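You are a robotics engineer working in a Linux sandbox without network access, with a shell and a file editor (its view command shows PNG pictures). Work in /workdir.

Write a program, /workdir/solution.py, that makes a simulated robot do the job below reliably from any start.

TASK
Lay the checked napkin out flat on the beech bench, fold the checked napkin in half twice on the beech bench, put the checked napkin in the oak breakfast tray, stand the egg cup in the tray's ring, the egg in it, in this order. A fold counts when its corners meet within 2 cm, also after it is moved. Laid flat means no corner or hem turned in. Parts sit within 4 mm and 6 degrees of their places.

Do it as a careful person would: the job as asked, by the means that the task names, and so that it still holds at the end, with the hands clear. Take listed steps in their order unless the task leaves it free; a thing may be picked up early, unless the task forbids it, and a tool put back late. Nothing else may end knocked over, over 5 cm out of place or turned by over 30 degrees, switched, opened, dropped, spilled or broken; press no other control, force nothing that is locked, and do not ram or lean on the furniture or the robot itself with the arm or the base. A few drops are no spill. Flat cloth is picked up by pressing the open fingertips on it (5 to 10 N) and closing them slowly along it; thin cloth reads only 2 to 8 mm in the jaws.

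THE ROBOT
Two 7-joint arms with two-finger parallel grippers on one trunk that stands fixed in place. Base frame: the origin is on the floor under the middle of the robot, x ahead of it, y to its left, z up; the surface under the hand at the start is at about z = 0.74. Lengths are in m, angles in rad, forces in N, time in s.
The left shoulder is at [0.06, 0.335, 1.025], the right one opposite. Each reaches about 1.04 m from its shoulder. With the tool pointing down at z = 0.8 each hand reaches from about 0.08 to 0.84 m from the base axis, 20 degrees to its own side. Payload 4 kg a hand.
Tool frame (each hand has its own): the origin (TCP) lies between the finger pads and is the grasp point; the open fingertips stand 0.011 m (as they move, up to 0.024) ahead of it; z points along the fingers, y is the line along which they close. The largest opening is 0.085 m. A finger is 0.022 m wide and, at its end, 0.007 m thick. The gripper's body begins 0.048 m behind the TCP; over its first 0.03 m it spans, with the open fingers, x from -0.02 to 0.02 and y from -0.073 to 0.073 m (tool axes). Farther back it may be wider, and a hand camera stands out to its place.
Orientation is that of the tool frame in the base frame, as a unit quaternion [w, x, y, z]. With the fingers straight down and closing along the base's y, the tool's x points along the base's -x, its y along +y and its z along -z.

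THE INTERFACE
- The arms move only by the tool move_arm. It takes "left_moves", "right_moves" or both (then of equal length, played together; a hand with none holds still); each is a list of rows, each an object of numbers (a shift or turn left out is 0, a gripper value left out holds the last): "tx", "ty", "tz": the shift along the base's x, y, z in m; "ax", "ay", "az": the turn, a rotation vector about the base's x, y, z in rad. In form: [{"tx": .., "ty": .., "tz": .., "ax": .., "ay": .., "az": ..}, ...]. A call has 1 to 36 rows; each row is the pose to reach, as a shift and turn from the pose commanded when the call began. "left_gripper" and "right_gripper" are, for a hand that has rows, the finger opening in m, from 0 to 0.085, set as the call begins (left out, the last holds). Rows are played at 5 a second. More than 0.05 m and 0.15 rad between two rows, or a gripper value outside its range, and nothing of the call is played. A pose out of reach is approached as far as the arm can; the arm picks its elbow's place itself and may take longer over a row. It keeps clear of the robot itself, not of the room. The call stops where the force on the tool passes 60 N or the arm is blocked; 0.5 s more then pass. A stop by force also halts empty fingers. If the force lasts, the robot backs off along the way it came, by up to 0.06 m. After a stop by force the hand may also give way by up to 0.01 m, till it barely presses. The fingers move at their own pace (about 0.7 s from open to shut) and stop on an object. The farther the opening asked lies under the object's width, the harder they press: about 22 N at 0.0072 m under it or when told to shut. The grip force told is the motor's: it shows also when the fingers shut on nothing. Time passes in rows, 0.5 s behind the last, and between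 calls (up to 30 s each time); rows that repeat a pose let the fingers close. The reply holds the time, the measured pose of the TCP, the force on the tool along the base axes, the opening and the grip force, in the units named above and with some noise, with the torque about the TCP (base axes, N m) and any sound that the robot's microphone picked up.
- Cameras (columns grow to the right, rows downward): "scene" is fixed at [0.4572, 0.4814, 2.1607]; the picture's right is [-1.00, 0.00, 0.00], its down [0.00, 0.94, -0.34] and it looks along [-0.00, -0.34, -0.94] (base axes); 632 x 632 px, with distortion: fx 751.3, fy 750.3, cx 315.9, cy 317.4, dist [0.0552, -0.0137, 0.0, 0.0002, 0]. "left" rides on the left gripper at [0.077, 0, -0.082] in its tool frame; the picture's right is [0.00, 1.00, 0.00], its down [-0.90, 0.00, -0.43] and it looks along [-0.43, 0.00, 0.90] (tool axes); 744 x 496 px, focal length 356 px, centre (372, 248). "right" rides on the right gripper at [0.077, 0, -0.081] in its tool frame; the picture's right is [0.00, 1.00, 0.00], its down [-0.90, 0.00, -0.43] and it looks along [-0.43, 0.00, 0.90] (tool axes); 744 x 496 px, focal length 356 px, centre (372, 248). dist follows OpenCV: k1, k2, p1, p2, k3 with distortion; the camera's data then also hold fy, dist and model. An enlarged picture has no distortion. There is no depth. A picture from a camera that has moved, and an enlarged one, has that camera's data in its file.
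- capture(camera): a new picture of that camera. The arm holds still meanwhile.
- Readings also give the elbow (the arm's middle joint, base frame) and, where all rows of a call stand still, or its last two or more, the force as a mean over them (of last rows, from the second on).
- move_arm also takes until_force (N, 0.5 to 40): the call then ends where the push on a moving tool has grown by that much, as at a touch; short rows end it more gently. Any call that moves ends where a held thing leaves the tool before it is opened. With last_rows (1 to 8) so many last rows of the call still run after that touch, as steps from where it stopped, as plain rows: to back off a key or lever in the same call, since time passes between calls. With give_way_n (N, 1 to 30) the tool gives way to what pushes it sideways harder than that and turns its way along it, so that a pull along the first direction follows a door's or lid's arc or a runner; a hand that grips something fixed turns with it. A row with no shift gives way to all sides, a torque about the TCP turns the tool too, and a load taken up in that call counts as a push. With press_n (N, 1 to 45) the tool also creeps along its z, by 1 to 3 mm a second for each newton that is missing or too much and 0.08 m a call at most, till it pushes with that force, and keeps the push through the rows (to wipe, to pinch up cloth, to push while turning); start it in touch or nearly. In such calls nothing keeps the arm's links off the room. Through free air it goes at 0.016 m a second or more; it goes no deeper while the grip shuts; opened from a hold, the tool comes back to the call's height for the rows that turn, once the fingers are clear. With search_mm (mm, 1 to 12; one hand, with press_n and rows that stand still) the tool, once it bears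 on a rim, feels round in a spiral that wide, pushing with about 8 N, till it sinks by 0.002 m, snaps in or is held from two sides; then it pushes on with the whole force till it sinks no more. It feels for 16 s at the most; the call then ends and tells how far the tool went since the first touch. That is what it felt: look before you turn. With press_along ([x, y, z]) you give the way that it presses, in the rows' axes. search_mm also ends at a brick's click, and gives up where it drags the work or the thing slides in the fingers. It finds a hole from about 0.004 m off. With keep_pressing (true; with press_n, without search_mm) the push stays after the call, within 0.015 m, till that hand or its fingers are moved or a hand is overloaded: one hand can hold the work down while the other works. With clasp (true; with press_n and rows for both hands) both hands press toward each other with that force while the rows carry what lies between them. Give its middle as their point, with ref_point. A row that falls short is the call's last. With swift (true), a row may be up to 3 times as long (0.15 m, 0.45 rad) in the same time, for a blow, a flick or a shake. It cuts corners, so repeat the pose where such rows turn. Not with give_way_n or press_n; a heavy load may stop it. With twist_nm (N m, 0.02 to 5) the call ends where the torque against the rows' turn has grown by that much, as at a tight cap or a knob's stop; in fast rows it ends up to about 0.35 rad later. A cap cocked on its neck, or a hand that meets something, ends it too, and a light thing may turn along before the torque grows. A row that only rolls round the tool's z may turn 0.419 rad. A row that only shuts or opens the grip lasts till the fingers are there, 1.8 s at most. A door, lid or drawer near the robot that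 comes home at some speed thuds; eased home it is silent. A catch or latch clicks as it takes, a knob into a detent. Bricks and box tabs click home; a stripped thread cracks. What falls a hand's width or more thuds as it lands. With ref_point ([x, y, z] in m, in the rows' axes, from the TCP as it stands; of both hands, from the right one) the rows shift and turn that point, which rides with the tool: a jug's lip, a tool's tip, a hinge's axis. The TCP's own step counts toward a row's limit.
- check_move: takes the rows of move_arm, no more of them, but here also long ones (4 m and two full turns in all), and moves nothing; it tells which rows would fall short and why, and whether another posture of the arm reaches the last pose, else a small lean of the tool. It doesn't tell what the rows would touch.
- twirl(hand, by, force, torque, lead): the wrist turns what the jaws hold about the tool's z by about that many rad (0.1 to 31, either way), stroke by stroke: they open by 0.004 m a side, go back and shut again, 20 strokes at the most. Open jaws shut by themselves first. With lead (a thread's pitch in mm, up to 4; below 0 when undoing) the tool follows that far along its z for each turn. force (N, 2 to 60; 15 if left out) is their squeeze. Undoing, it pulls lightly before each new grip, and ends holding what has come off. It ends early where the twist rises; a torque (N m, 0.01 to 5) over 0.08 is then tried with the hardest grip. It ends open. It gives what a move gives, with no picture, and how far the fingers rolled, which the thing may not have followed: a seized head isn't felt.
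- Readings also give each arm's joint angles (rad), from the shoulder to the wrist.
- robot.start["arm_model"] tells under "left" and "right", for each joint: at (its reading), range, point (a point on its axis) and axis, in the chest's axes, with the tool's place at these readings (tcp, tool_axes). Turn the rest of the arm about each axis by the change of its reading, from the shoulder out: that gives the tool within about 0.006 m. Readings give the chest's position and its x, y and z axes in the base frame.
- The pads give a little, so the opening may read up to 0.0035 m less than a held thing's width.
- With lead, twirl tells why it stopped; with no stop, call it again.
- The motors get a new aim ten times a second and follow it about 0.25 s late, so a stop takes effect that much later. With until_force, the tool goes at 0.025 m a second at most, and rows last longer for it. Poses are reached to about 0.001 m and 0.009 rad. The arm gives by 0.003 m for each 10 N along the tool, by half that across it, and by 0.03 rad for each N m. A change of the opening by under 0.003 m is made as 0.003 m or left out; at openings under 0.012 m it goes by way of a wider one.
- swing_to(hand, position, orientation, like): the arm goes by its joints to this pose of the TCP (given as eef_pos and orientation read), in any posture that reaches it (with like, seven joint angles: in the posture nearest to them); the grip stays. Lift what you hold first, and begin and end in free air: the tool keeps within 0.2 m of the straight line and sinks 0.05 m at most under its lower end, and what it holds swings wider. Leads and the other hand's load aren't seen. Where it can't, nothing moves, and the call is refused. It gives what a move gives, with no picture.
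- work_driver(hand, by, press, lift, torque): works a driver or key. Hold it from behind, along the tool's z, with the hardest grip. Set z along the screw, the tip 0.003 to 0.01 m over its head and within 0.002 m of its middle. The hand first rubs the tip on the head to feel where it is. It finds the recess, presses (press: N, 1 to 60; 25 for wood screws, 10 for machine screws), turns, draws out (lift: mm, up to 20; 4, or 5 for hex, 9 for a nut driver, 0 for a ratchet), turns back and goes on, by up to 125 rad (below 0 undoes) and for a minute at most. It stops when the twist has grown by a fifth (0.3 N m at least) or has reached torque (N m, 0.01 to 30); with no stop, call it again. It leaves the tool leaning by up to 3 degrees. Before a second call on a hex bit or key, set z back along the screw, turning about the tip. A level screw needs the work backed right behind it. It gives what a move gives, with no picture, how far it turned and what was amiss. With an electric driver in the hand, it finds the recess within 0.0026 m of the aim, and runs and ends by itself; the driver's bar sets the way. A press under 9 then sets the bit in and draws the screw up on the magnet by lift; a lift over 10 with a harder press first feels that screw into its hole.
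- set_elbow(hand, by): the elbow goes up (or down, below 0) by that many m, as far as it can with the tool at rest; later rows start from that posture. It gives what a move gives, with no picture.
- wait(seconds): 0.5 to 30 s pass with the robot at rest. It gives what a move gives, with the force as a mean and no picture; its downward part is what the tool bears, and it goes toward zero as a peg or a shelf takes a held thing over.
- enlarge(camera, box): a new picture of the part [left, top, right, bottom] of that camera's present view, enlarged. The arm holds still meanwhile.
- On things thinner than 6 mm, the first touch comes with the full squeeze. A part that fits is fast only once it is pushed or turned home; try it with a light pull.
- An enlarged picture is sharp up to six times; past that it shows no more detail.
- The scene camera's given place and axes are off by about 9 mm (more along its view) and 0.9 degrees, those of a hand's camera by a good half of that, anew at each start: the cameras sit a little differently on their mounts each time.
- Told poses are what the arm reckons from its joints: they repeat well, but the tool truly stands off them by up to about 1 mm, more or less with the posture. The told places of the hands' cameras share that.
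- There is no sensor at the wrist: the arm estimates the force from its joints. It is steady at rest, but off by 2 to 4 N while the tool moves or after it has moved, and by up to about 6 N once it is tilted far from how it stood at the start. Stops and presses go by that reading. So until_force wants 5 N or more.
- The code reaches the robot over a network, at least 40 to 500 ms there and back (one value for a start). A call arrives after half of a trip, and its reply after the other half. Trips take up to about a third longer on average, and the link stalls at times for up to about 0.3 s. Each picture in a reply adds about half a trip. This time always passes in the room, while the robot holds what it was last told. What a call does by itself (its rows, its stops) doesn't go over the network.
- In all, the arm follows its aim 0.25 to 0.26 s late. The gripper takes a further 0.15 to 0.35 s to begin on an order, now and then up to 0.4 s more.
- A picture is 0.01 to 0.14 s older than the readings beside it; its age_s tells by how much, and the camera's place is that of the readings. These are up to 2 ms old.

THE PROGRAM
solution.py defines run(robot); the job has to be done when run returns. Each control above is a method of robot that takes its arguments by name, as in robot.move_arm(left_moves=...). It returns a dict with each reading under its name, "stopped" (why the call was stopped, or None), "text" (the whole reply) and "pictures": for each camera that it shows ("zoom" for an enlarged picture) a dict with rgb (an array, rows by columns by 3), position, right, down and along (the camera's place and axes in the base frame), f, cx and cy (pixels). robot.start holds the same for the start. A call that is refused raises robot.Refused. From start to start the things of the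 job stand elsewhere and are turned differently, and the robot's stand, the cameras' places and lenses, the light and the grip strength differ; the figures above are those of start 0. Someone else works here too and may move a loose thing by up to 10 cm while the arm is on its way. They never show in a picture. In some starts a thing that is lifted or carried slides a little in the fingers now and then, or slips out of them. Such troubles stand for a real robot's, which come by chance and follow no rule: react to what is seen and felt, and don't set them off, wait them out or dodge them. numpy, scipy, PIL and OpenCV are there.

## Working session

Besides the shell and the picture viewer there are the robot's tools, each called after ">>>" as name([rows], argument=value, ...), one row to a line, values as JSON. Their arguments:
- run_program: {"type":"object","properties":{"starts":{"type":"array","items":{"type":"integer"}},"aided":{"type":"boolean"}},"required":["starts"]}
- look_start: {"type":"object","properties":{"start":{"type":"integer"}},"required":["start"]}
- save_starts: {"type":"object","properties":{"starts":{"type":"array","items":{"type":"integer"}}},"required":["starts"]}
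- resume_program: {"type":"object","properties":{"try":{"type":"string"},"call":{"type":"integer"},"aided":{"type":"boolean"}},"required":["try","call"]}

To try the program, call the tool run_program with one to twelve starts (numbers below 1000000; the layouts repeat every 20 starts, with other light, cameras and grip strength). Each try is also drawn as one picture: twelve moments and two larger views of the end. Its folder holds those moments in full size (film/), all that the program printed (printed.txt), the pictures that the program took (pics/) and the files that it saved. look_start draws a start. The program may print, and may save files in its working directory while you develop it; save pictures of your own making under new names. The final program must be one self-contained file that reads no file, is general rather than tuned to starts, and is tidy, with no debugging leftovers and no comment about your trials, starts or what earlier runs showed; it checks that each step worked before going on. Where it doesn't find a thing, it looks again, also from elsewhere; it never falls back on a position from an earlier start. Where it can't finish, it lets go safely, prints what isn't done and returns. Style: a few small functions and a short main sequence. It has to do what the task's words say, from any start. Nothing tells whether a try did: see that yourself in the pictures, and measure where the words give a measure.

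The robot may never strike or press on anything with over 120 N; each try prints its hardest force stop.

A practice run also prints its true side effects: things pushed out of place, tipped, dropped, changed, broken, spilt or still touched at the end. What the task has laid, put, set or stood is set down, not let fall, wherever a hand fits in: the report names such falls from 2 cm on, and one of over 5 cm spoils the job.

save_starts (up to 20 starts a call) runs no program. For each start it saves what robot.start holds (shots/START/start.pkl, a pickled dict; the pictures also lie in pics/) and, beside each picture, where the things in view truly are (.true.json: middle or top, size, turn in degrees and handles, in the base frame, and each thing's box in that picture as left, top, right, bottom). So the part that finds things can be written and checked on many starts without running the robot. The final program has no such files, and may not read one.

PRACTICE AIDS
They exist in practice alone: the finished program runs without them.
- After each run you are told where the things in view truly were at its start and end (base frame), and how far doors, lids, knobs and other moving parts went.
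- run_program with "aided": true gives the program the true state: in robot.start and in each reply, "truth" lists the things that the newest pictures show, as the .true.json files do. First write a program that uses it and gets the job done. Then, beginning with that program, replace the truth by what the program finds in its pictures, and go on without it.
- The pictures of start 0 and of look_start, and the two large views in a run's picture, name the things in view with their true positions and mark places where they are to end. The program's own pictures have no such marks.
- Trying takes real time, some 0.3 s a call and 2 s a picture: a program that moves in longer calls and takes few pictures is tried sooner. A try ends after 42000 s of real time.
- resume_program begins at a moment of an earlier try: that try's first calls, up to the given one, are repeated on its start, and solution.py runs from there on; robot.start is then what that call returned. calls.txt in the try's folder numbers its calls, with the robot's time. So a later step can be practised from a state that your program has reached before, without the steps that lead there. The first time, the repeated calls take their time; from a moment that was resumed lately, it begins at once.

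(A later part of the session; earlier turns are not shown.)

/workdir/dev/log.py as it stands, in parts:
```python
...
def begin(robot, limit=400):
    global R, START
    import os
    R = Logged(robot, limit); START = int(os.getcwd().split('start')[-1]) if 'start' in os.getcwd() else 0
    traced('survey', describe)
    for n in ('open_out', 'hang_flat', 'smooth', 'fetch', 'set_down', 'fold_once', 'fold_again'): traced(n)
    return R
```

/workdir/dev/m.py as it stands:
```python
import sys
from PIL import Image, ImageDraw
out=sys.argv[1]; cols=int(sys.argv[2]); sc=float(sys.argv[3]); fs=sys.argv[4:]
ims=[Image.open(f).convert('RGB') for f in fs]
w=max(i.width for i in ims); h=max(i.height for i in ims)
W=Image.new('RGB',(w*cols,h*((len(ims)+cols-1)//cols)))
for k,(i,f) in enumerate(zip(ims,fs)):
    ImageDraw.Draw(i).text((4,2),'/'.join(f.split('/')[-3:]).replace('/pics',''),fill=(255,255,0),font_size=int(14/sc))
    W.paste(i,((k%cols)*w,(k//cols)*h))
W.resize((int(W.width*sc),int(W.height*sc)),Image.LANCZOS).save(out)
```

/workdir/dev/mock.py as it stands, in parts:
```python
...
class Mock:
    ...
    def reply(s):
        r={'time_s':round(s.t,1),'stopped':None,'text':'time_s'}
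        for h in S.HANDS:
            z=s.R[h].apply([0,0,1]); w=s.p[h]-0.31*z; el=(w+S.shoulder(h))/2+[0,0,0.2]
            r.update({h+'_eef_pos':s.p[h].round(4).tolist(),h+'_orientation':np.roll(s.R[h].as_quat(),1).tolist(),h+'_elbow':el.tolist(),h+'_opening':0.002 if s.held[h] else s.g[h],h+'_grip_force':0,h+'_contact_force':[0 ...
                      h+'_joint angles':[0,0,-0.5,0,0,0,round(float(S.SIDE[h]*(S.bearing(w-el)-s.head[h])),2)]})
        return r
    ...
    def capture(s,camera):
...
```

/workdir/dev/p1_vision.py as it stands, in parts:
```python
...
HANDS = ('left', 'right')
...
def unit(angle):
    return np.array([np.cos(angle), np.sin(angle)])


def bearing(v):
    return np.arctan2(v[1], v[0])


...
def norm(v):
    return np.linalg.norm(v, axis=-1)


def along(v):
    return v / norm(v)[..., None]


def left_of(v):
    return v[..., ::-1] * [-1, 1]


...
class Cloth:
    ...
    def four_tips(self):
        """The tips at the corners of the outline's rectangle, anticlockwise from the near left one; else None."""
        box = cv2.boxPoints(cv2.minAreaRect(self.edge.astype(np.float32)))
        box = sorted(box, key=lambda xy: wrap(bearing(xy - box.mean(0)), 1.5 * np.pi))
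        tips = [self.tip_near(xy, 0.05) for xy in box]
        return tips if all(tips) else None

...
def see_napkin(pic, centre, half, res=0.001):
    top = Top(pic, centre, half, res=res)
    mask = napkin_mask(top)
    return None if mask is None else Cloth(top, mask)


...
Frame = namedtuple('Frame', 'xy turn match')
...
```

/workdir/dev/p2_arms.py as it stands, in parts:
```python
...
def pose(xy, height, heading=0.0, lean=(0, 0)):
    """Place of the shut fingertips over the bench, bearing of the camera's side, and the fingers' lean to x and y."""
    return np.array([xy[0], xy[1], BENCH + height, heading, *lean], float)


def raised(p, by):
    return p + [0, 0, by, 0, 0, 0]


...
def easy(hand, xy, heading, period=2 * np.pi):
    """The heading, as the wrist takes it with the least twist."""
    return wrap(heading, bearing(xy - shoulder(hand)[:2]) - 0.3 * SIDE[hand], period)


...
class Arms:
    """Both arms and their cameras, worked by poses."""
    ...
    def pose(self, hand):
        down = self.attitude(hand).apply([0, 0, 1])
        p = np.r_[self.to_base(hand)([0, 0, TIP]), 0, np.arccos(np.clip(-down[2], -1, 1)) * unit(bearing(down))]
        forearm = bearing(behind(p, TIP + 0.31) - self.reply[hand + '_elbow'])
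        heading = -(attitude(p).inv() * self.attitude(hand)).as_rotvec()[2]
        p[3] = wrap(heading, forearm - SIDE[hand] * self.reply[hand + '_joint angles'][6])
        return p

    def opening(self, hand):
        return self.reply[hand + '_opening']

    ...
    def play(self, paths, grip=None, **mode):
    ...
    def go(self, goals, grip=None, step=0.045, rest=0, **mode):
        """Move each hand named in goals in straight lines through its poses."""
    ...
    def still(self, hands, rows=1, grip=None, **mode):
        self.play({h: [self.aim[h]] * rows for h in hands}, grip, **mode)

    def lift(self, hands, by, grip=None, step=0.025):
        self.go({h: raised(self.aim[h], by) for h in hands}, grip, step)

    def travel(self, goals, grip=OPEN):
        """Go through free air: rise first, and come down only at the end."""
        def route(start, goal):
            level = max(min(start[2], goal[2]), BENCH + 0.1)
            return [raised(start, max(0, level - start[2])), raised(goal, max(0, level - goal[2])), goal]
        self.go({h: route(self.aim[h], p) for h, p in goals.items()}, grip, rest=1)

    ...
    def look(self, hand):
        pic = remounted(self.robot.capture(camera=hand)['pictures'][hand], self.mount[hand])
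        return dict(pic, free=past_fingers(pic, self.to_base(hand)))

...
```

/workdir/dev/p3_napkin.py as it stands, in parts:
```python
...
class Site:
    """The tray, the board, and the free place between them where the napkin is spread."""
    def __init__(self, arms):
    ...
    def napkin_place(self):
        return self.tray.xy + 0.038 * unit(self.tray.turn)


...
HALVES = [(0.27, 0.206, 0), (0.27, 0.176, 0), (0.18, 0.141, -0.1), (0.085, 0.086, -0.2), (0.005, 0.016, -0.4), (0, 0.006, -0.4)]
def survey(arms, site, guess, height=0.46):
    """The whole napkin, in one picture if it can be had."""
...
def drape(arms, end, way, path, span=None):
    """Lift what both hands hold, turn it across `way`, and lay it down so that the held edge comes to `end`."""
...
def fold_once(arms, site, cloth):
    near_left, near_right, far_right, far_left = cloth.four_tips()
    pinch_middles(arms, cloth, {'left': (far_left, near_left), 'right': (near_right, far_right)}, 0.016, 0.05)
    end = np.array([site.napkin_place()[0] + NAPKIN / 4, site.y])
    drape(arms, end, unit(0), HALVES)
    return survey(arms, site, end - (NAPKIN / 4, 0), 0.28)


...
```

```bash
cd /workdir; SZ=290 N=1,3 python3 dev/sv.py 6 0.36 'tail_spot|survey' 027_start0 027_start1 027_start2 027_start3 027_start4 027_start5 027_start7 027_start9 027_start12 027_start14 027_start17 027_start19; for s in 0 1 2 3 4 5 7 9 12 14 17 19; do echo == $s; grep -E 'survey|spreading' runs/027_start$s/printed.txt | head -3 | cut -c1-170; done
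```

```text
== 0
[6] t=12.0 survey [[707, -352, 740], [750, -432, 742], [629, -442, 740], [566, -247, 741]] sides [176, 91, 121, 205] max 261 0.27 0.796
[31] t=69.3 survey [[472, -176, 764], [644, 116, 741], [478, -87, 743], [697, -363, 755]] sides [293, 340, 262, 353] max 482 0.5 0.768
[56] t=125.0 survey [[525, -55, 741], [709, -355, 750], [398, -168, 741], [627, 110, 741]] sides [194, 352, 363, 360] max 472 0.63 0.769
== 1
[6] t=12.7 survey [[692, -161, 741], [765, -231, 741], [700, -305, 741], [517, -113, 741]] sides [181, 101, 98, 265] max 275 0.31 0.797
[31] t=69.9 survey [[401, -60, 745], [635, 234, 741], [484, 37, 741], [689, -260, 757]] sides [351, 376, 248, 361] max 497 0.58 0.771
[46] t=104.4 survey [[292, -109, 742], [295, 256, 743], [663, 251, 741], [656, -124, 741]] sides [364, 365, 368, 375] max 524 0.97 0.75
== 2
[6] t=12.0 survey [[585, -296, 741], [645, -387, 741], [528, -406, 741], [434, -224, 741]] sides [167, 109, 119, 205] max 267 0.27 0.805
[31] t=64.5 survey [[394, -135, 745], [608, 102, 742], [564, 17, 743], [708, -296, 753]] sides [353, 319, 96, 345] max 411 0.57 0.777
[56] t=123.7 survey [[701, -300, 754], [445, -55, 752], [671, 180, 741], [441, -64, 745]] sides [351, 354, 326, 335] max 481 0.49 0.763
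== 3
[6] t=12.6 survey [[712, -262, 740], [785, -334, 745], [676, -399, 741], [541, -220, 741]] sides [176, 103, 127, 224] max 269 0.28 0.797
[31] t=74.2 survey [[398, -111, 746], [638, 148, 741], [485, -1, 741], [660, -265, 741]] sides [304, 353, 214, 317] max 414 0.54 0.79
[56] t=130.6 survey [[692, -311, 754], [471, -42, 743], [662, 187, 741], [439, -57, 752]] sides [359, 348, 298, 331] max 499 0.45 0.77
== 4
[6] t=12.3 survey [[682, -119, 741], [749, -199, 747], [635, -222, 764], [526, -49, 743]] sides [171, 105, 118, 206] max 269 0.21 0.829
[31] t=77.0 survey [[650, -183, 741], [390, 21, 746], [693, 235, 741], [545, -66, 742]] sides [157, 331, 371, 335] max 420 0.57 0.775
spreading: a pinch took no cloth
== 5
[6] t=12.1 survey [[713, -241, 741], [757, -342, 742], [645, -369, 741], [580, -162, 741]] sides [155, 110, 115, 217] max 252 0.27 0.796
[31] t=67.7 survey [[356, -91, 747], [646, 145, 741], [519, -121, 741], [637, -213, 741]] sides [306, 374, 295, 150] max 374 0.66 0.772
spreading: stopped in row 3 (left hand): the held thing left the tool; the commanded pose is now the measured one
== 7
[6] t=11.7 survey [[624, -159, 741], [690, -226, 741], [589, -291, 740], [450, -105, 741]] sides [182, 94, 120, 232] max 269 0.28 0.797
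[32] t=76.1 survey [[402, -54, 747], [638, 230, 741], [474, 20, 741], [698, -257, 758]] sides [359, 369, 266, 357] max 491 0.58 0.77
spreading: stopped in row 3 (left hand): the held thing left the tool; the commanded pose is now the measured one
== 9
[7] t=21.0 survey [[687, -331, 741], [738, -406, 743], [624, -445, 740], [543, -239, 741]] sides [171, 91, 121, 221] max 257 0.31 0.798
[32] t=80.1 survey [[398, -218, 746], [610, -38, 741], [501, -117, 741], [693, -426, 745]] sides [361, 278, 135, 364] max 397 0.6 0.772
[57] t=135.6 survey [[686, -422, 743], [456, -134, 746], [644, 69, 741], [444, -161, 742]] sides [356, 369, 277, 305] max 493 0.48 0.768
== 12
[7] t=21.3 survey [[654, -327, 740], [739, -393, 741], [658, -468, 747], [494, -309, 741]] sides [161, 108, 111, 229] max 259 0.23 0.805
[32] t=78.6 survey [[649, 90, 742], [474, -70, 744], [607, -100, 741], [597, -202, 741]] sides [297, 237, 136, 102] max 297 0.3 0.776
spreading: a pinch took no cloth
== 14
[6] t=12.1 survey [[608, -276, 745], [680, -346, 743], [608, -473, 741], [411, -302, 741]] sides [199, 100, 146, 261] max 273 0.3 0.801
[31] t=64.7 survey [[410, -104, 747], [635, 189, 741], [486, -14, 741], [703, -300, 758]] sides [353, 369, 252, 359] max 494 0.57 0.773
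[46] t=101.1 survey [[308, -151, 754], [312, 204, 741], [674, 208, 741], [669, -164, 747]] sides [361, 355, 362, 372] max 513 0.97 0.754
== 17
[6] t=11.9 survey [[746, -262, 741], [788, -345, 765], [657, -344, 747], [614, -151, 741]] sides [172, 96, 132, 198] max 262 0.21 0.821
spreading: a hand fell short of its place
[30] t=67.2 survey [[663, 171, 762], [627, 239, 753], [518, -13, 741], [582, -153, 747]] sides [334, 77, 275, 154] max 395 0.33 0.794
== 19
[6] t=12.7 survey [[708, -175, 740], [768, -281, 754], [668, -316, 741], [555, -125, 742]] sides [161, 123, 107, 222] max 264 0.3 0.799
spreading: stopped in row 3 (left hand): the held thing left the tool; the commanded pose is now the measured one
[32] t=72.8 survey [[698, -26, 745], [458, 46, 742], [623, -43, 748], [631, 146, 741]] sides [185, 251, 188, 189] max 251 0.29 0.792
```

View /tmp/a.png

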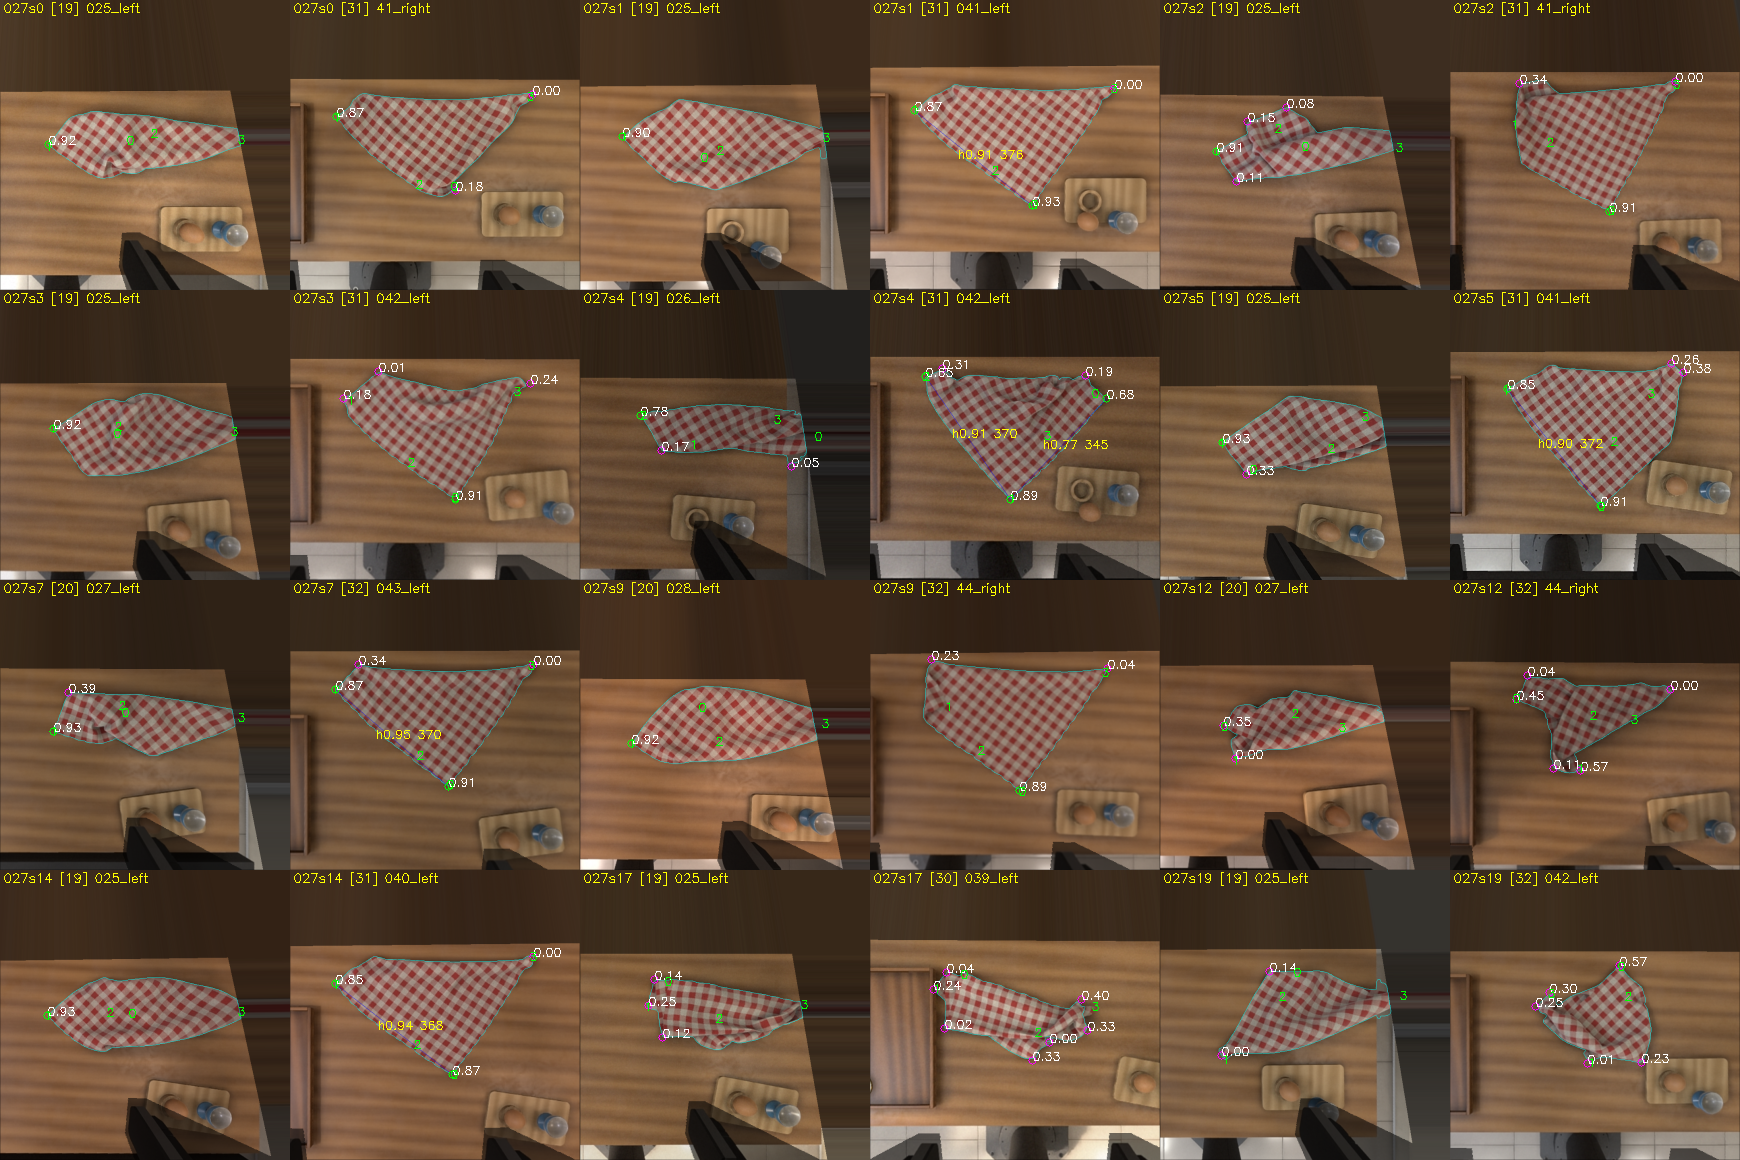

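```bash
cd /workdir; python3 - <<'E'
import re,glob
for f in sorted(glob.glob('runs/027_*/log.txt')):
    L=[l for l in open(f) if l.startswith('[')]
    for i,l in enumerate(L):
        if re.search(r"pinch>still.*_gripper': 0.0[,}]",l):
            o=lambda l:re.findall(r'([lr]) \[[^\]]*, (0\.\d+)\] F\[[^\]]*\] o(\S+) g(\S+)',l)
            hs=[h[0] for h in ('left','right') if h+'_moves' in l]
            print(f[5:16],l.split()[0],l.split()[1][:12],[(a[0],a[2],a[3]) for a in o(l) if a[0] in hs],'->',[a[2] for a in o(L[i+1]) if a[0] in hs] if i+1<len(L) else '', [a[2] for a in o(L[i+2]) if a[0] in hs] if i+2<len(L) else '', 'LEFT' if any('left the' in x for x in L[i+1:i+4]) else '')
E
```

```text
027_start0/ [14] open_out>pin [('r', '0.002', '21.5')] -> ['0.002'] [] 
027_start0/ [24] open_out>pin [('l', '0.007', '18.8')] -> ['0.002'] [] 
027_start0/ [39] open_out>pin [('r', '0.002', '21.7')] -> ['0.002'] [] 
027_start0/ [49] open_out>pin [('l', '0.002', '22.3')] -> ['0.002'] [] 
027_start0/ [64] open_out>pin [('r', '0.0031', '1.8')] -> ['0.002'] [] 
027_start0/ [74] open_out>pin [('l', '0.0023', '3.2')] -> ['0.0023'] [] 
027_start0/ [89] hang_flat>pi [('l', '0.0027', '6.7'), ('r', '0.002', '2.9')] -> ['0.002', '0.002'] [] 
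027_start0/ [111] hang_flat>pi [('l', '0.0035', '7.6'), ('r', '0.002', '21.8')] -> ['0.002', '0.002'] [] 
027_start0/ [126] hang_flat>pi [('l', '0.0055', '2.2'), ('r', '0.002', '2.9')] -> ['0.002', '0.002'] [] 
027_start1/ [14] open_out>pin [('r', '0.0016', '32.8')] -> ['0.0016'] [] 
027_start1/ [24] open_out>pin [('l', '0.002', '21.0')] -> ['0.002'] [] 
027_start1/ [39] hang_flat>pi [('l', '0.0016', '32.8'), ('r', '0.002', '32.8')] -> ['0.0016', '0.002'] [] 
027_start1/ [61] hang_flat>pi [('l', '0.002', '6.8'), ('r', '0.004', '5.2')] -> ['0.002', '0.0016'] [] 
027_start12 [15] open_out>pin [('r', '0.0015', '25.7')] -> ['0.0015'] [] 
027_start12 [25] open_out>pin [('l', '0.0043', '3.1')] -> ['0.0019'] [] 
027_start12 [40] open_out>pin [('r', '0.0025', '6.9')] -> ['0.0019'] [] 
027_start12 [50] open_out>pin [('l', '0.0', '21.7')] -> ['0.0'] ['0.0849'] 
027_start12 [66] open_out>pin [('r', '0.0031', '25.8')] -> ['0.0028'] [] 
027_start12 [76] open_out>pin [('l', '0.0056', '4.0')] -> ['0.0019'] [] 
027_start12 [91] open_out>pin [('r', '0.0019', '26.2')] -> ['0.0019'] [] 
027_start12 [101] open_out>pin [('l', '0.0015', '25.9')] -> ['0.0015'] [] 
027_start12 [116] hang_flat>pi [('l', '0.0019', '3.5'), ('r', '0.0071', '5.0')] -> ['0.0003', '0.0019'] ['0.0849', '0.0019'] LEFT
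027_start12 [132] open_out>pin [('r', '0.0025', '8.4')] -> ['0.0025'] [] 
027_start14 [14] open_out>pin [('r', '0.0021', '27.3')] -> ['0.0021'] [] 
027_start14 [24] open_out>pin [('l', '0.0021', '28.0')] -> ['0.0021'] [] 
027_start14 [39] hang_flat>pi [('l', '0.0021', '7.3'), ('r', '0.0018', '27.4')] -> ['0.0021', '0.0018'] [] 
027_start14 [61] pinch_middle [('l', '0.0021', '28.2'), ('r', '0.0024', '4.8')] -> ['0.0021', '0.0024'] ['0.0021', '0.0024'] 
027_start14 [76] pinch_middle [('l', '0.0028', '20.8'), ('r', '0.0046', '7.4')] -> ['0.0028', '0.0021'] ['0.0028', '0.0021'] 
027_start17 [14] open_out>pin [('r', '0.0019', '26.9')] -> ['0.0019'] [] 
027_start17 [24] open_out>pin [('l', '0.0076', '4.0')] -> ['0.0019'] ['0.0019'] 
027_start17 [38] open_out>pin [('r', '0.0043', '27.0')] -> ['0.0029'] [] 
027_start17 [48] open_out>pin [('l', '0.0024', '5.1')] -> ['0.0024'] ['0.0024'] 
027_start17 [62] open_out>pin [('r', '0.0043', '3.6')] -> ['0.0019'] [] 
027_start17 [73] open_out>pin [('l', '0.0024', '6.1')] -> ['0.0024'] ['0.0024'] 
027_start17 [87] open_out>pin [('r', '0.0053', '6.4')] -> ['0.0019'] [] 
027_start17 [97] open_out>pin [('l', '0.0043', '8.0')] -> ['0.0032'] [] 
027_start17 [112] open_out>pin [('r', '0.0019', '27.1')] -> ['0.0019'] [] 
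027_start17 [122] open_out>pin [('l', '0.0024', '12.1')] -> ['0.0024'] [] 
027_start19 [14] open_out>pin [('r', '0.002', '38.7')] -> ['0.002'] [] 
027_start19 [24] open_out>pin [('l', '0.0011', '38.9')] -> ['0.0'] ['0.0851'] LEFT
027_start19 [40] open_out>pin [('r', '0.0031', '11.6')] -> ['0.0031'] [] 
027_start19 [50] open_out>pin [('l', '0.0025', '38.7')] -> ['0.0025'] ['0.0025'] 
027_start19 [78] open_out>pin [('r', '0.0073', '15.7')] -> ['0.0048'] [] 
027_start19 [98] open_out>pin [('r', '0.0031', '13.8')] -> ['0.0028'] [] 
027_start19 [108] open_out>pin [('l', '0.0017', '20.2')] -> ['0.0017'] [] 
027_start19 [123] open_out>pin [('r', '0.0036', '11.9')] ->   
027_start2/ [14] open_out>pin [('r', '0.002', '32.6')] -> ['0.002'] [] 
027_start2/ [24] open_out>pin [('l', '0.002', '33.3')] -> ['0.002'] [] 
027_start2/ [39] open_out>pin [('r', '0.0027', '6.5')] -> ['0.0024'] [] 
027_start2/ [49] open_out>pin [('l', '0.0044', '4.9')] -> ['0.002'] [] 
027_start2/ [64] open_out>pin [('r', '0.0041', '4.2')] -> ['0.0017'] [] 
027_start2/ [74] open_out>pin [('l', '0.002', '4.2')] -> ['0.002'] [] 
027_start2/ [89] open_out>pin [('r', '0.002', '32.9')] -> ['0.002'] [] 
027_start2/ [99] open_out>pin [('l', '0.002', '30.9')] -> ['0.002'] [] 
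027_start2/ [114] open_out>pin [('r', '0.0024', '10.1')] -> ['0.0024'] [] 
027_start2/ [124] open_out>pin [('l', '0.0031', '5.3')] -> ['0.002'] [] 
027_start3/ [14] open_out>pin [('r', '0.002', '34.8')] -> ['0.002'] [] 
027_start3/ [24] open_out>pin [('l', '0.002', '13.8')] -> ['0.002'] [] 
027_start3/ [39] open_out>pin [('r', '0.002', '35.0')] -> ['0.002'] [] 
027_start3/ [49] open_out>pin [('l', '0.002', '27.8')] -> ['0.002'] [] 
027_start3/ [64] open_out>pin [('r', '0.002', '34.7')] -> ['0.0015'] [] 
027_start3/ [74] open_out>pin [('l', '0.0015', '35.1')] -> ['0.0015'] [] 
027_start3/ [89] open_out>pin [('r', '0.002', '34.2')] -> ['0.002'] [] 
027_start3/ [99] open_out>pin [('l', '0.002', '35.0')] -> ['0.002'] [] 
027_start3/ [114] open_out>pin [('r', '0.0015', '9.3')] -> ['0.0015'] [] 
027_start3/ [124] open_out>pin [('l', '0.002', '34.6')] -> ['0.002'] [] 
027_start4/ [14] open_out>pin [('r', '0.0064', '9.5')] -> ['0.002'] [] 
027_start4/ [24] open_out>pin [('l', '0.0032', '14.5')] -> ['0.002'] [] 
027_start4/ [39] hang_flat>pi [('l', '0.0', '35.1'), ('r', '0.0024', '5.4')] -> ['0.0', '0.0024'] ['0.0848', '0.0024'] 
027_start4/ [55] hang_flat>pi [('l', '0.0016', '40.7'), ('r', '0.0012', '41.7')] -> ['0.0012', '0.0012'] [] 
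027_start4/ [72] hang_flat>pi [('l', '0.0016', '43.9'), ('r', '0.002', '43.5')] -> ['0.0016', '0.002'] [] 
027_start5/ [14] open_out>pin [('r', '0.0088', '25.7')] -> ['0.0084'] [] 
027_start5/ [24] open_out>pin [('l', '0.0024', '3.1')] -> ['0.0024'] [] 
027_start5/ [39] hang_flat>pi [('l', '0.0064', '3.6'), ('r', '0.0015', '28.2')] -> ['0.0', '0.0015'] ['0.0853', '0.0015'] LEFT
027_start5/ [55] open_out>pin [('r', '0.0015', '29.2')] -> ['0.0015'] [] 
027_start5/ [65] open_out>pin [('l', '0.002', '28.7')] -> ['0.002'] [] 
027_start5/ [80] open_out>pin [('r', '0.0028', '8.4')] -> ['0.0024'] [] 
027_start5/ [90] open_out>pin [('l', '0.002', '13.2')] -> ['0.002'] [] 
027_start5/ [105] open_out>pin [('r', '0.0032', '29.0')] -> ['0.0028'] [] 
027_start5/ [115] open_out>pin [('l', '0.0024', '3.7')] -> ['0.0024'] [] 
027_start5/ [130] open_out>pin [('r', '0.002', '28.9')] -> ['0.002']  
027_start7/ [14] open_out>pin [('r', '0.0035', '3.0')] -> ['0.0019'] [] 
027_start7/ [25] open_out>pin [('l', '0.0048', '5.7')] -> ['0.0019'] [] 
027_start7/ [40] hang_flat>pi [('l', '0.0064', '3.5'), ('r', '0.0016', '19.3')] -> ['0.0', '0.0016'] ['0.0845', '0.0016'] LEFT
027_start7/ [56] open_out>pin [('r', '0.0016', '0.1')] -> ['0.0'] ['0.0851'] 
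027_start7/ [69] hang_flat>pi [('l', '0.0026', '4.2'), ('r', '0.0026', '4.4')] -> ['0.0026', '0.0026'] [] 
027_start7/ [91] pinch_middle [('l', '0.0026', '7.3'), ('r', '0.0026', '15.4')] -> ['0.0026', '0.0026'] ['0.0026', '0.0026'] 
027_start7/ [122] carry>pinch> [('l', '0.0077', '3.8')] -> ['0.0032'] [] 
027_start9/ [15] open_out>pin [('r', '0.002', '8.7')] -> ['0.002'] [] 
027_start9/ [25] open_out>pin [('l', '0.0048', '19.6')] -> ['0.0016'] [] 
027_start9/ [40] open_out>pin [('r', '0.0024', '9.2')] -> ['0.0024'] [] 
027_start9/ [50] open_out>pin [('l', '0.0027', '31.0')] -> ['0.002'] [] 
```

```bash
cd /workdir; cat >> dev/log.py <<'E'

def slot():
    import os
    for k in range(200):
        try: os.mkdir(f'/workdir/dev/lock/{k}'); return k
        except FileExistsError: pass

def resumed(robot, tray, board, limit=400):
    begin(robot, limit)
    r = R.wait(seconds=0.5)
    R.start = dict(r, pictures={h: R.capture(camera=h)['pictures'][h] for h in HANDS})
    site = Site.__new__(Site); it = iter([Frame(np.array(f[:2]), f[2], 1) for f in (tray, board)])
    globals()['locate'], keep = (lambda *a: next(it)), locate
    arms = Arms(R); site.__init__(arms); globals()['locate'] = keep
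    return arms, site

def K():
    return np.array(R.truth['checked napkin']['own_corners'])

def rel(tag, arms=None):
    k = K(); m = k.mean(0)
    print(f'[{R.n}] t={R.t}', tag, (m * 1000).round().astype(int).tolist(), ((k - m) * 1000).round().astype(int).tolist(), f'max {norm(k[:, None] - k).max()*1000:.0f}', R.truth['checked napkin']['lies_open'], R.truth['checked napkin']['top_z'], [arms.opening(h) for h in HANDS] if arms else '')

def zoom(hands=HANDS):
    for h in hands: R.enlarge(camera=h, box=[252, 190, 492, 380])
E
cat > dev/x2.py <<'E'

def middles(arms, cloth):
    nl, nr, fr, fl = cloth.four_tips(); out = {}
    for h, (a, b) in {'left': (fr, fl), 'right': (nl, nr)}.items():
        way = along(b.xy - a.xy); m = (a.xy + b.xy) / 2
        edge = cloth.edge[norm(cloth.edge - m) < 0.025]
        out[h] = m + np.median((edge - m) @ left_of(way)) * left_of(way), left_of(way)
    return out

def tell(tag, arms, K0):
    zoom(); print(tag, ((K() - K0)[:, :2] * 1000).round().astype(int).tolist(), [(arms.opening(h), arms.reply[h + '_eef_pos'][2], arms.reply[h + '_contact_force'][2], arms.reply[h + '_moment'][:2]) for h in HANDS])

def across(arms, edges, bite, gap, tilt, ops, follow, press):
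    o = bite + gap
    spots = {h: pose(xy + (bite - o / 2) * n, 0.003, easy(h, xy, np.pi / 2, np.pi), tilt * n) for h, (xy, n) in edges.items()}
    arms.travel({h: raised(p, 0.11) for h, p in spots.items()}, o)
    arms.go({h: [raised(p, 0.03), p] for h, p in spots.items()}); K0 = K()
    arms.still(spots, 4, press_n=press); tell('press', arms, K0)
    for o2 in ops:
        d = follow * (o - o2) / 2
        arms.play({h: [arms.aim[h] + np.r_[s * d * edges[h][1], 0, 0, 0, 0] for s in (0.5, 1)] for h in spots}, o2, press_n=press); o = o2
        tell(o2, arms, K0)
    arms.lift(spots, 0.006); arms.still(spots, 1, 0.0); tell('shut', arms, K0)
    arms.lift(spots, 0.03, 0.0, 0.015); tell('up', arms, K0)

def along_pinch(arms, edges, inset, ops, rise, last, press):
    spots = {h: pose(xy + inset * n, 0.003, easy(h, xy, bearing(-n)), 0.06 * n) for h, (xy, n) in edges.items()}
    arms.travel({h: raised(p, 0.11) for h, p in spots.items()}, ops[0])
    arms.go({h: [raised(p, 0.03), raised(p, -0.006)] for h, p in spots.items()}); K0 = K()
    arms.still(spots, 4, press_n=press)
    for o in ops[1:]: arms.still(spots, 1, o, press_n=press); tell(o, arms, K0)
    arms.lift(spots, rise); tell('rise', arms, K0)
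    for o in last: arms.still(spots, 1, o); tell(o, arms, K0)
    arms.lift(spots, 0.03, None, 0.015); tell('up', arms, K0)

def run(robot):
    arms, site = resumed(robot, (0.403, 0.373, -0.007), (0.309, -0.287, -0.147)); k = slot()
    cloth = see_napkin(arms.look('left'), (0.46, 0.03), 0.3); edges = middles(arms, cloth); print(k, edges)
    Arms.holds = lambda s, h: s.opening(h) > 0.0007
    span = None
    if k == 0: across(arms, edges, 0.034, 0.008, 0.08, (0.032, 0.022, 0.012), 1, 8)
    if k == 1: along_pinch(arms, edges, 0.014, (0.084, 0.055, 0.032), 0.006, (0.018, 0.005), 8)
    drape(arms, np.array([site.napkin_place()[0], site.y + 0.16]), unit(np.pi / 2), HALVES, span)
    survey(arms, site, np.array([0.44, 0.1]), 0.22); rel('fold 2')
E
rm -rf dev/lock/*; cat dev/p1_vision.py dev/p2_arms.py dev/p3_napkin.py dev/log.py dev/x2.py > solution.py; sed -n 66,70p runs/027_start14/calls.txt | cut -c1-200
```

```text
66 142.4 s move_arm
67 146.8 s move_arm
68 147.0 s capture
69 153.1 s move_arm
70 153.3 s capture
```

>>> resume_program(try="027_start14", call=68, aided=true)

```text
start 14: the program ran to its end; ended at 189 s after 33 calls; force stops 0; side effects: none; picture: runs/028_start14/film.png
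truly, at the start (base frame, m): checked napkin middle [0.579, -0.349, 0.758], its own corners [[0.608, -0.276, 0.745], [0.68, -0.346, 0.743], [0.608, -0.473, 0.741], [0.411, -0.302, 0.741]], 30% lying open; beech bench top [0.585, 0.19, 0.74], turned -90.0 degrees; oak breakfast tray top [0.443, 0.37, 0.746], turned -90.0 degrees; egg cup middle [0.299, -0.333, 0.771], turned -8.0 degrees; boiled egg middle [0.312, -0.244, 0.777], turned -8.0 degrees; oak breakfast tray middle [0.405, 0.37, 0.751], turned -90.0 degrees; egg board middle [0.305, -0.288, 0.752], turned -8.0 degrees
truly, at the end (base frame, m): checked napkin middle [0.481, 0.113, 0.751], its own corners [[0.381, 0.019, 0.749], [0.358, 0.087, 0.749], [0.45, 0.086, 0.741], [0.503, -0.031, 0.741]], 30% lying open; beech bench top [0.585, 0.19, 0.74], turned -90.0 degrees; oak breakfast tray top [0.443, 0.37, 0.746], turned -90.0 degrees; egg cup middle [0.299, -0.333, 0.771], turned -8.0 degrees; boiled egg middle [0.312, -0.244, 0.777], turned -8.0 degrees; egg board middle [0.305, -0.288, 0.752], turned -8.0 degrees
0 {'left': (array([0.54784397, 0.03387165]), array([-0.99995398,  0.00959408])), 'right': (array([0.36137111, 0.03603125]), array([0.99994217, 0.0107543 ]))}
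press [[0, 0], [0, 0], [0, 0], [0, 0]] [(0.043, 0.7636, 8.7, [-0.08, -0.16]), (0.0427, 0.7642, 8.9, [0.07, 0.51])]
0.032 [[0, 0], [0, 0], [0, 0], [0, 0]] [(0.0329, 0.7646, 6.7, [0.02, -0.17]), (0.0329, 0.7647, 8.0, [0.01, 0.5])]
0.022 [[0, 1], [0, -1], [0, 0], [0, 1]] [(0.0227, 0.7648, 7.8, [-0.01, -0.21]), (0.0227, 0.7652, 7.1, [0.11, 0.28])]
0.012 [[1, 9], [-1, -4], [-2, -4], [2, 7]] [(0.0115, 0.7648, 7.1, [0.05, -0.12]), (0.0129, 0.7654, 8.1, [0.14, 0.2])]
shut [[3, 6], [-1, -4], [-2, -3], [5, 4]] [(0.0032, 0.7656, 2.0, [0.3, 0.15]), (0.0021, 0.7679, -0.3, [-0.05, 0.26])]
up [[5, 11], [-2, -8], [-2, -2], [7, 4]] [(0.0021, 0.7951, -0.4, [0.28, -0.07]), (0.0021, 0.7979, -0.7, [0.26, 0.14])]
[33] t=188.4 survey [[381, 19, 749], [358, 87, 749], [450, 86, 741], [503, -31, 741]] sides [132, 72, 92, 128] max 187 0.3 0.789
   seen whole=True area=0.298 tips=[([378, 21], 0.9), ([500, -28], 0.92), ([596, 59], 0.29), ([514, 222], 0.05), ([357, 227], 0.08)]
[33] t=188.4 fold 2 [423, 40, 745] [[-42, -21, 4], [-65, 47, 4], [27, 46, -4], [80, -71, -4]] max 187 0.3 0.789
```

>>> resume_program(try="027_start14", call=68, aided=true)

```text
start 14: the program ran to its end; ended at 186 s after 31 calls; force stops 0; side effects: none; picture: runs/029_start14/film.png
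truly, at the start (base frame, m): checked napkin middle [0.579, -0.349, 0.758], its own corners [[0.608, -0.276, 0.745], [0.68, -0.346, 0.743], [0.608, -0.473, 0.741], [0.411, -0.302, 0.741]], 30% lying open; beech bench top [0.585, 0.19, 0.74], turned -90.0 degrees; oak breakfast tray top [0.443, 0.37, 0.746], turned -90.0 degrees; egg cup middle [0.299, -0.333, 0.771], turned -8.0 degrees; boiled egg middle [0.312, -0.244, 0.777], turned -8.0 degrees; oak breakfast tray middle [0.405, 0.37, 0.751], turned -90.0 degrees; egg board middle [0.305, -0.288, 0.752], turned -8.0 degrees
truly, at the end (base frame, m): checked napkin middle [0.458, 0.112, 0.753], its own corners [[0.367, 0.031, 0.747], [0.348, 0.077, 0.741], [0.441, -0.004, 0.746], [0.452, 0.011, 0.747]], 26% lying open; beech bench top [0.585, 0.19, 0.74], turned -90.0 degrees; oak breakfast tray top [0.443, 0.37, 0.746], turned -90.0 degrees; egg cup middle [0.299, -0.333, 0.771], turned -8.0 degrees; boiled egg middle [0.312, -0.244, 0.777], turned -8.0 degrees; oak breakfast tray middle [0.405, 0.37, 0.751], turned -90.0 degrees; egg board middle [0.305, -0.288, 0.752], turned -8.0 degrees
1 {'left': (array([0.54790474, 0.03407633]), array([-0.99995286,  0.00970928])), 'right': (array([0.3614358 , 0.03627623]), array([0.99994833, 0.0101653 ]))}
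0.055 [[-2, 18], [0, -12], [0, -12], [-2, 18]] [(0.0563, 0.7611, 9.0, [0.07, -0.05]), (0.0556, 0.762, 11.2, [0.22, 0.3])]
0.032 [[-4, 31], [1, -25], [0, -24], [-4, 31]] [(0.0318, 0.7648, 8.2, [0.15, -0.17]), (0.0308, 0.7657, 10.5, [0.3, 0.28])]
rise [[-3, 31], [-3, -28], [-4, -27], [-3, 30]] [(0.0315, 0.7648, 2.4, [0.35, 0.08]), (0.0304, 0.7661, 1.4, [0.18, 0.31])]
0.018 [[4, 30], [-4, -34], [-5, -33], [4, 29]] [(0.0175, 0.7656, 4.0, [0.28, 0.08]), (0.0175, 0.7668, 0.9, [0.17, 0.24])]
0.005 [[4, 32], [4, -38], [4, -36], [5, 30]] [(0.0038, 0.7657, 4.8, [0.09, -0.01]), (0.0105, 0.7666, 2.6, [0.14, 0.28])]
up [[3, 40], [2, -45], [3, -37], [4, 39]] [(0.0035, 0.7944, -1.8, [0.1, 0.16]), (0.0101, 0.7963, -1.1, [0.15, 0.18])]
[31] t=185.3 survey [[367, 31, 747], [348, 77, 741], [441, -4, 746], [452, 11, 747]] sides [87, 50, 123, 19] max 123 0.26 0.792
   seen whole=True area=0.249 tips=[([349, 231], 0.92), ([366, 34], 0.9), ([533, 35], 0.35), ([533, 213], 0.04)] sides=[198, 167, 179, 185] hems=[-0.48, -0.28, 0.32, -0.71]
[31] t=185.3 fold 2 [402, 29, 745] [[-35, 2, 2], [-54, 48, -4], [39, -33, 1], [50, -18, 2]] max 123 0.26 0.792
```

```bash
cd /workdir; ls runs/028_start14/pics/*.png runs/029_start14/pics/*.png | tr '\n' ' '; python3 dev/m.py /tmp/a.png 6 0.42 $(ls runs/028_start14/pics/*zoom*.png | awk 'NR%2==1') $(ls runs/028_start14/pics/*zoom*.png | awk 'NR%2==0') $(ls runs/029_start14/pics/*zoom*.png | awk 'NR%2==1') $(ls runs/029_start14/pics/*zoom*.png | awk 'NR%2==0'); for r in 028 029; do grep -A1 -E 'drape' runs/${r}_start14/log.txt | cut -c1-260; done
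```

```text
runs/028_start14/pics/090_left.png runs/028_start14/pics/093_left.png runs/028_start14/pics/094_right.png runs/028_start14/pics/095_left.png runs/028_start14/pics/100_zoom.png runs/028_start14/pics/101_zoom.png runs/028_start14/pics/103_zoom.png runs/028_start14/pics/104_zoom.png runs/028_start14/pics/106_zoom.png runs/028_start14/pics/107_zoom.png runs/028_start14/pics/109_zoom.png runs/028_start14/pics/110_zoom.png runs/028_start14/pics/114_zoom.png runs/028_start14/pics/115_zoom.png runs/028_start14/pics/117_zoom.png runs/028_start14/pics/118_zoom.png runs/028_start14/pics/125_left.png runs/028_start14/pics/127_left.png runs/029_start14/pics/091_left.png runs/029_start14/pics/093_left.png runs/029_start14/pics/094_right.png runs/029_start14/pics/095_left.png runs/029_start14/pics/101_zoom.png runs/029_start14/pics/102_zoom.png runs/029_start14/pics/104_zoom.png runs/029_start14/pics/105_zoom.png runs/029_start14/pics/108_zoom.png runs/029_start14/pics/109_zoom.png runs/029_start14/pics/111_zoom.png runs/029_start14/pics/112_zoom.png runs/029_start14/pics/114_zoom.png runs/029_start14/pics/115_zoom.png runs/029_start14/pics/117_zoom.png runs/029_start14/pics/118_zoom.png runs/029_start14/pics/126_left.png [26] drape>go t=173.9 real=230 {'left_moves': 11, 'right_moves': 11}  l [0.5077, -0.0788, 0.9697] F[-0.7, -0.6, -0.2] o0.0021 g27.9 q7 0.517 | r [0.3735, -0.079, 0.9697] F[3.6, -0.9, 0.1] o0.0021 g27.6 q7 0.218
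      NAPKIN [[365, -113, 795], [375, -73, 802], [455, 11, 741], [488, -148, 741]] 0.16 0.961
[27] drape>go t=177.4 real=262 {'left_moves': 14, 'right_moves': 14}  l [0.5078, 0.1999, 0.7706] F[-2.0, -1.2, 3.6] o0.0021 g27.7 q7 0.888 | r [0.3744, 0.2001, 0.7693] F[5.8, -1.4, 2.6] o0.0021 g27.2 q7 0.201
      NAPKIN [[380, 15, 748], [359, 81, 749], [450, 86, 741], [509, -32, 741]] 0.3 0.782
[28] drape>release>still t=179.6 real=283 {'left_moves': 1, 'right_moves': 1, 'left_gripper': 0.04, 'right_gripper': 0.04}  l [0.5084, 0.2, 0.7709] F[-0.7, -0.5, -1.6] o0.0399 g0.0 q7 0.89 | r [0.3737, 0.1993, 0.7684] F[4.1, -1.3, 1.0] o0.0399 g0.0 q7 0.195
      NAPKIN [[382, 17, 749], [359, 81, 749], [451, 87, 741], [504, -31, 741]] 0.3 0.786
[26] drape>go t=172.8 real=228 {'left_moves': 11, 'right_moves': 11}  l [0.5213, -0.079, 0.9697] F[0.8, -0.3, -1.0] o0.0035 g2.0 q7 -0.915 | r [0.3603, -0.0791, 0.9698] F[3.0, -1.0, -1.2] o0.0101 g13.7 q7 1.545
      NAPKIN [[350, -107, 794], [349, -53, 823], [439, -51, 741], [462, -48, 741]] 0.09 0.978
[27] drape>go t=176.4 real=267 {'left_moves': 14, 'right_moves': 14}  l [0.5208, 0.1998, 0.7689] F[0.8, -2.6, 1.2] o0.0046 g3.4 q7 -0.387 | r [0.3614, 0.1997, 0.768] F[3.9, -2.5, 0.3] o0.0101 g13.7 q7 1.728
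      NAPKIN [[362, 34, 750], [348, 77, 741], [441, -4, 746], [452, 11, 747]] 0.25 0.793
[28] drape>release>still t=177.9 real=280 {'left_moves': 1, 'right_moves': 1, 'left_gripper': 0.04, 'right_gripper': 0.04}  l [0.521, 0.1998, 0.7692] F[0.5, -0.4, 0.7] o0.0403 g0.1 q7 -0.387 | r [0.3619, 0.1999, 0.7695] F[4.6, -2.2, 2.3] o0.0399 g0.1 q7 1.728
      NAPKIN [[367, 31, 746], [348, 77, 741], [441, -4, 746], [452, 11, 747]] 0.26 0.792
```

View /tmp/a.png

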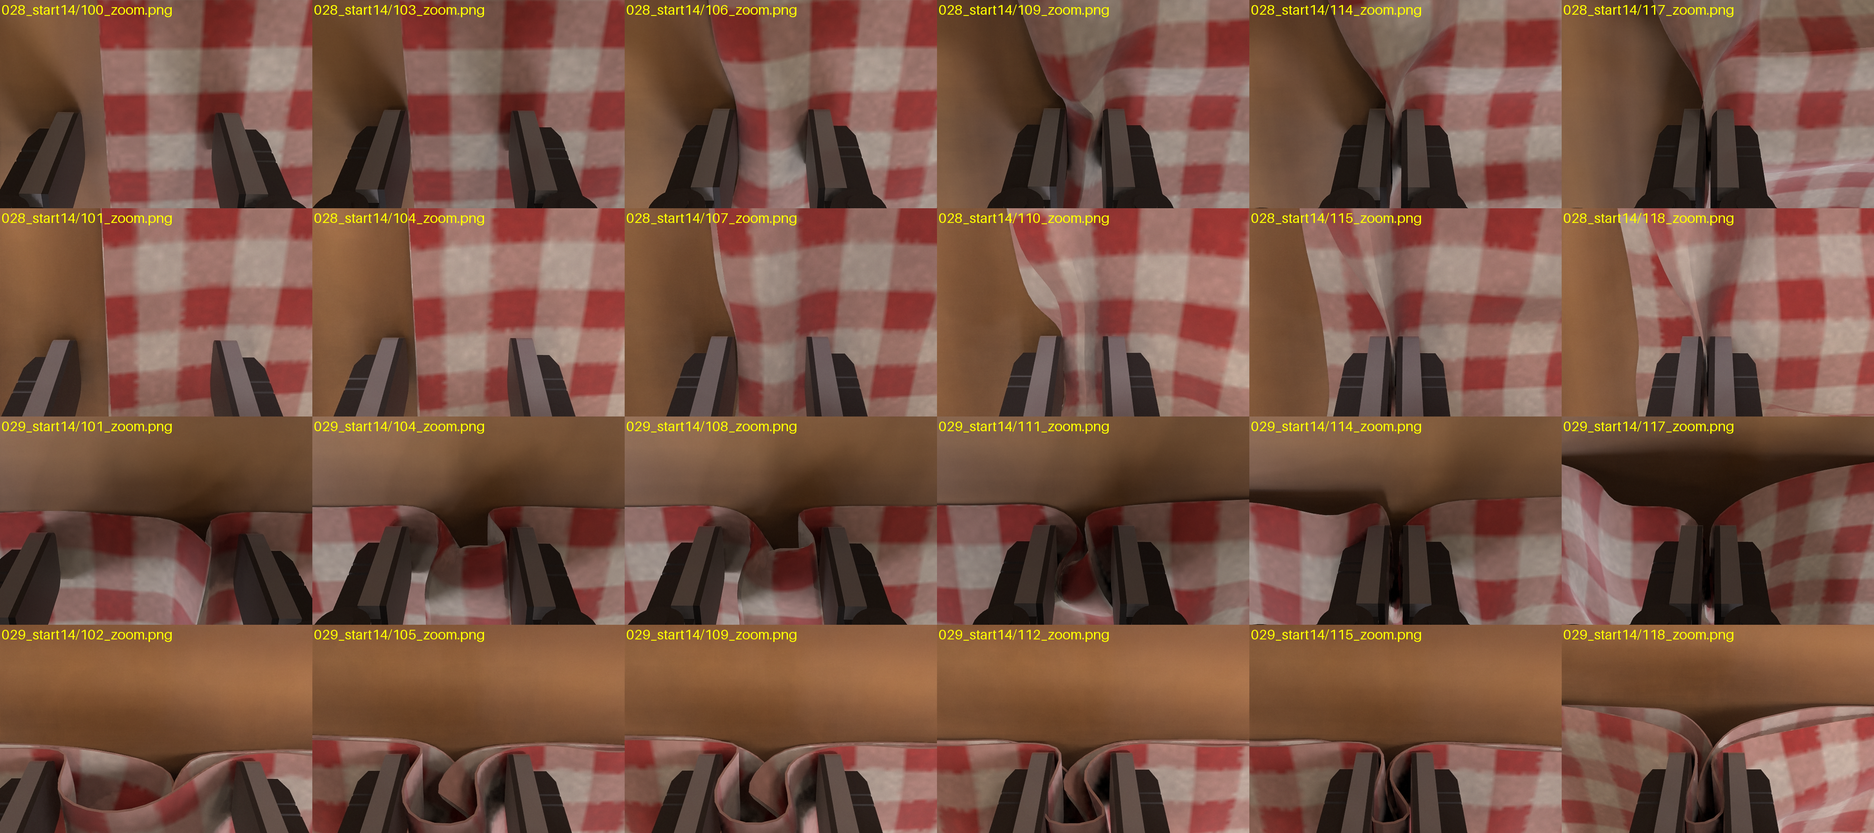

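```bash
cd /workdir; python3 - <<'E'
s=open('dev/x2.py').read()
s=s.replace("""    arms.lift(spots, 0.006); arms.still(spots, 1, 0.0); tell('shut', arms, K0)
""","")
s=s.replace("""    if k == 0: across""","""    if k == 2: across(arms, edges, 0.034, 0.008, 0.14, (0.03, 0.018, 0.008, 0.0), 1, 8); span = norm(arms.aim['left'][:2] - arms.aim['right'][:2]) + 0.01
    if k == 3: along_pinch(arms, edges, 0.010, (0.055, 0.037, 0.018, 0.0), 0.0, (), 8, 0.14)
    if k == 0: across""")
s=s.replace("def along_pinch(arms, edges, inset, ops, rise, last, press):","def along_pinch(arms, edges, inset, ops, rise, last, press, roll=0.06):")
s=s.replace("0.06 * n) for h, (xy, n) in edges.items()}\n    arms.travel({h: raised(p, 0.11) for h, p in spots.items()}, ops[0])","roll * n) for h, (xy, n) in edges.items()}\n    arms.travel({h: raised(p, 0.11) for h, p in spots.items()}, ops[0])")
s=s.replace("    arms.lift(spots, rise); tell('rise', arms, K0)","    if rise: arms.lift(spots, rise); tell('rise', arms, K0)")
s=s.replace("""    cloth = see_napkin(arms.look('left'), (0.46, 0.03), 0.3); edges""","""    cloth = see_napkin(arms.look('left'), (0.46, 0.03), 0.3)
    if cloth.area > 0.1:
        global pinch
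        plain = pinch
        pinch = lambda a, spots, o: plain(a, {h: p - [0.005, 0, 0, 0, 0, 0] for h, p in spots.items()}, o)
        cloth = fold_once(arms, site, cloth); pinch = plain; rel('fold 1')
    edges""")
open('dev/x2.py','w').write(s)
E
ls dev/lock; cat dev/p1_vision.py dev/p2_arms.py dev/p3_napkin.py dev/log.py dev/x2.py > solution.py; python3 -m py_compile solution.py
```

```text
0
1
```

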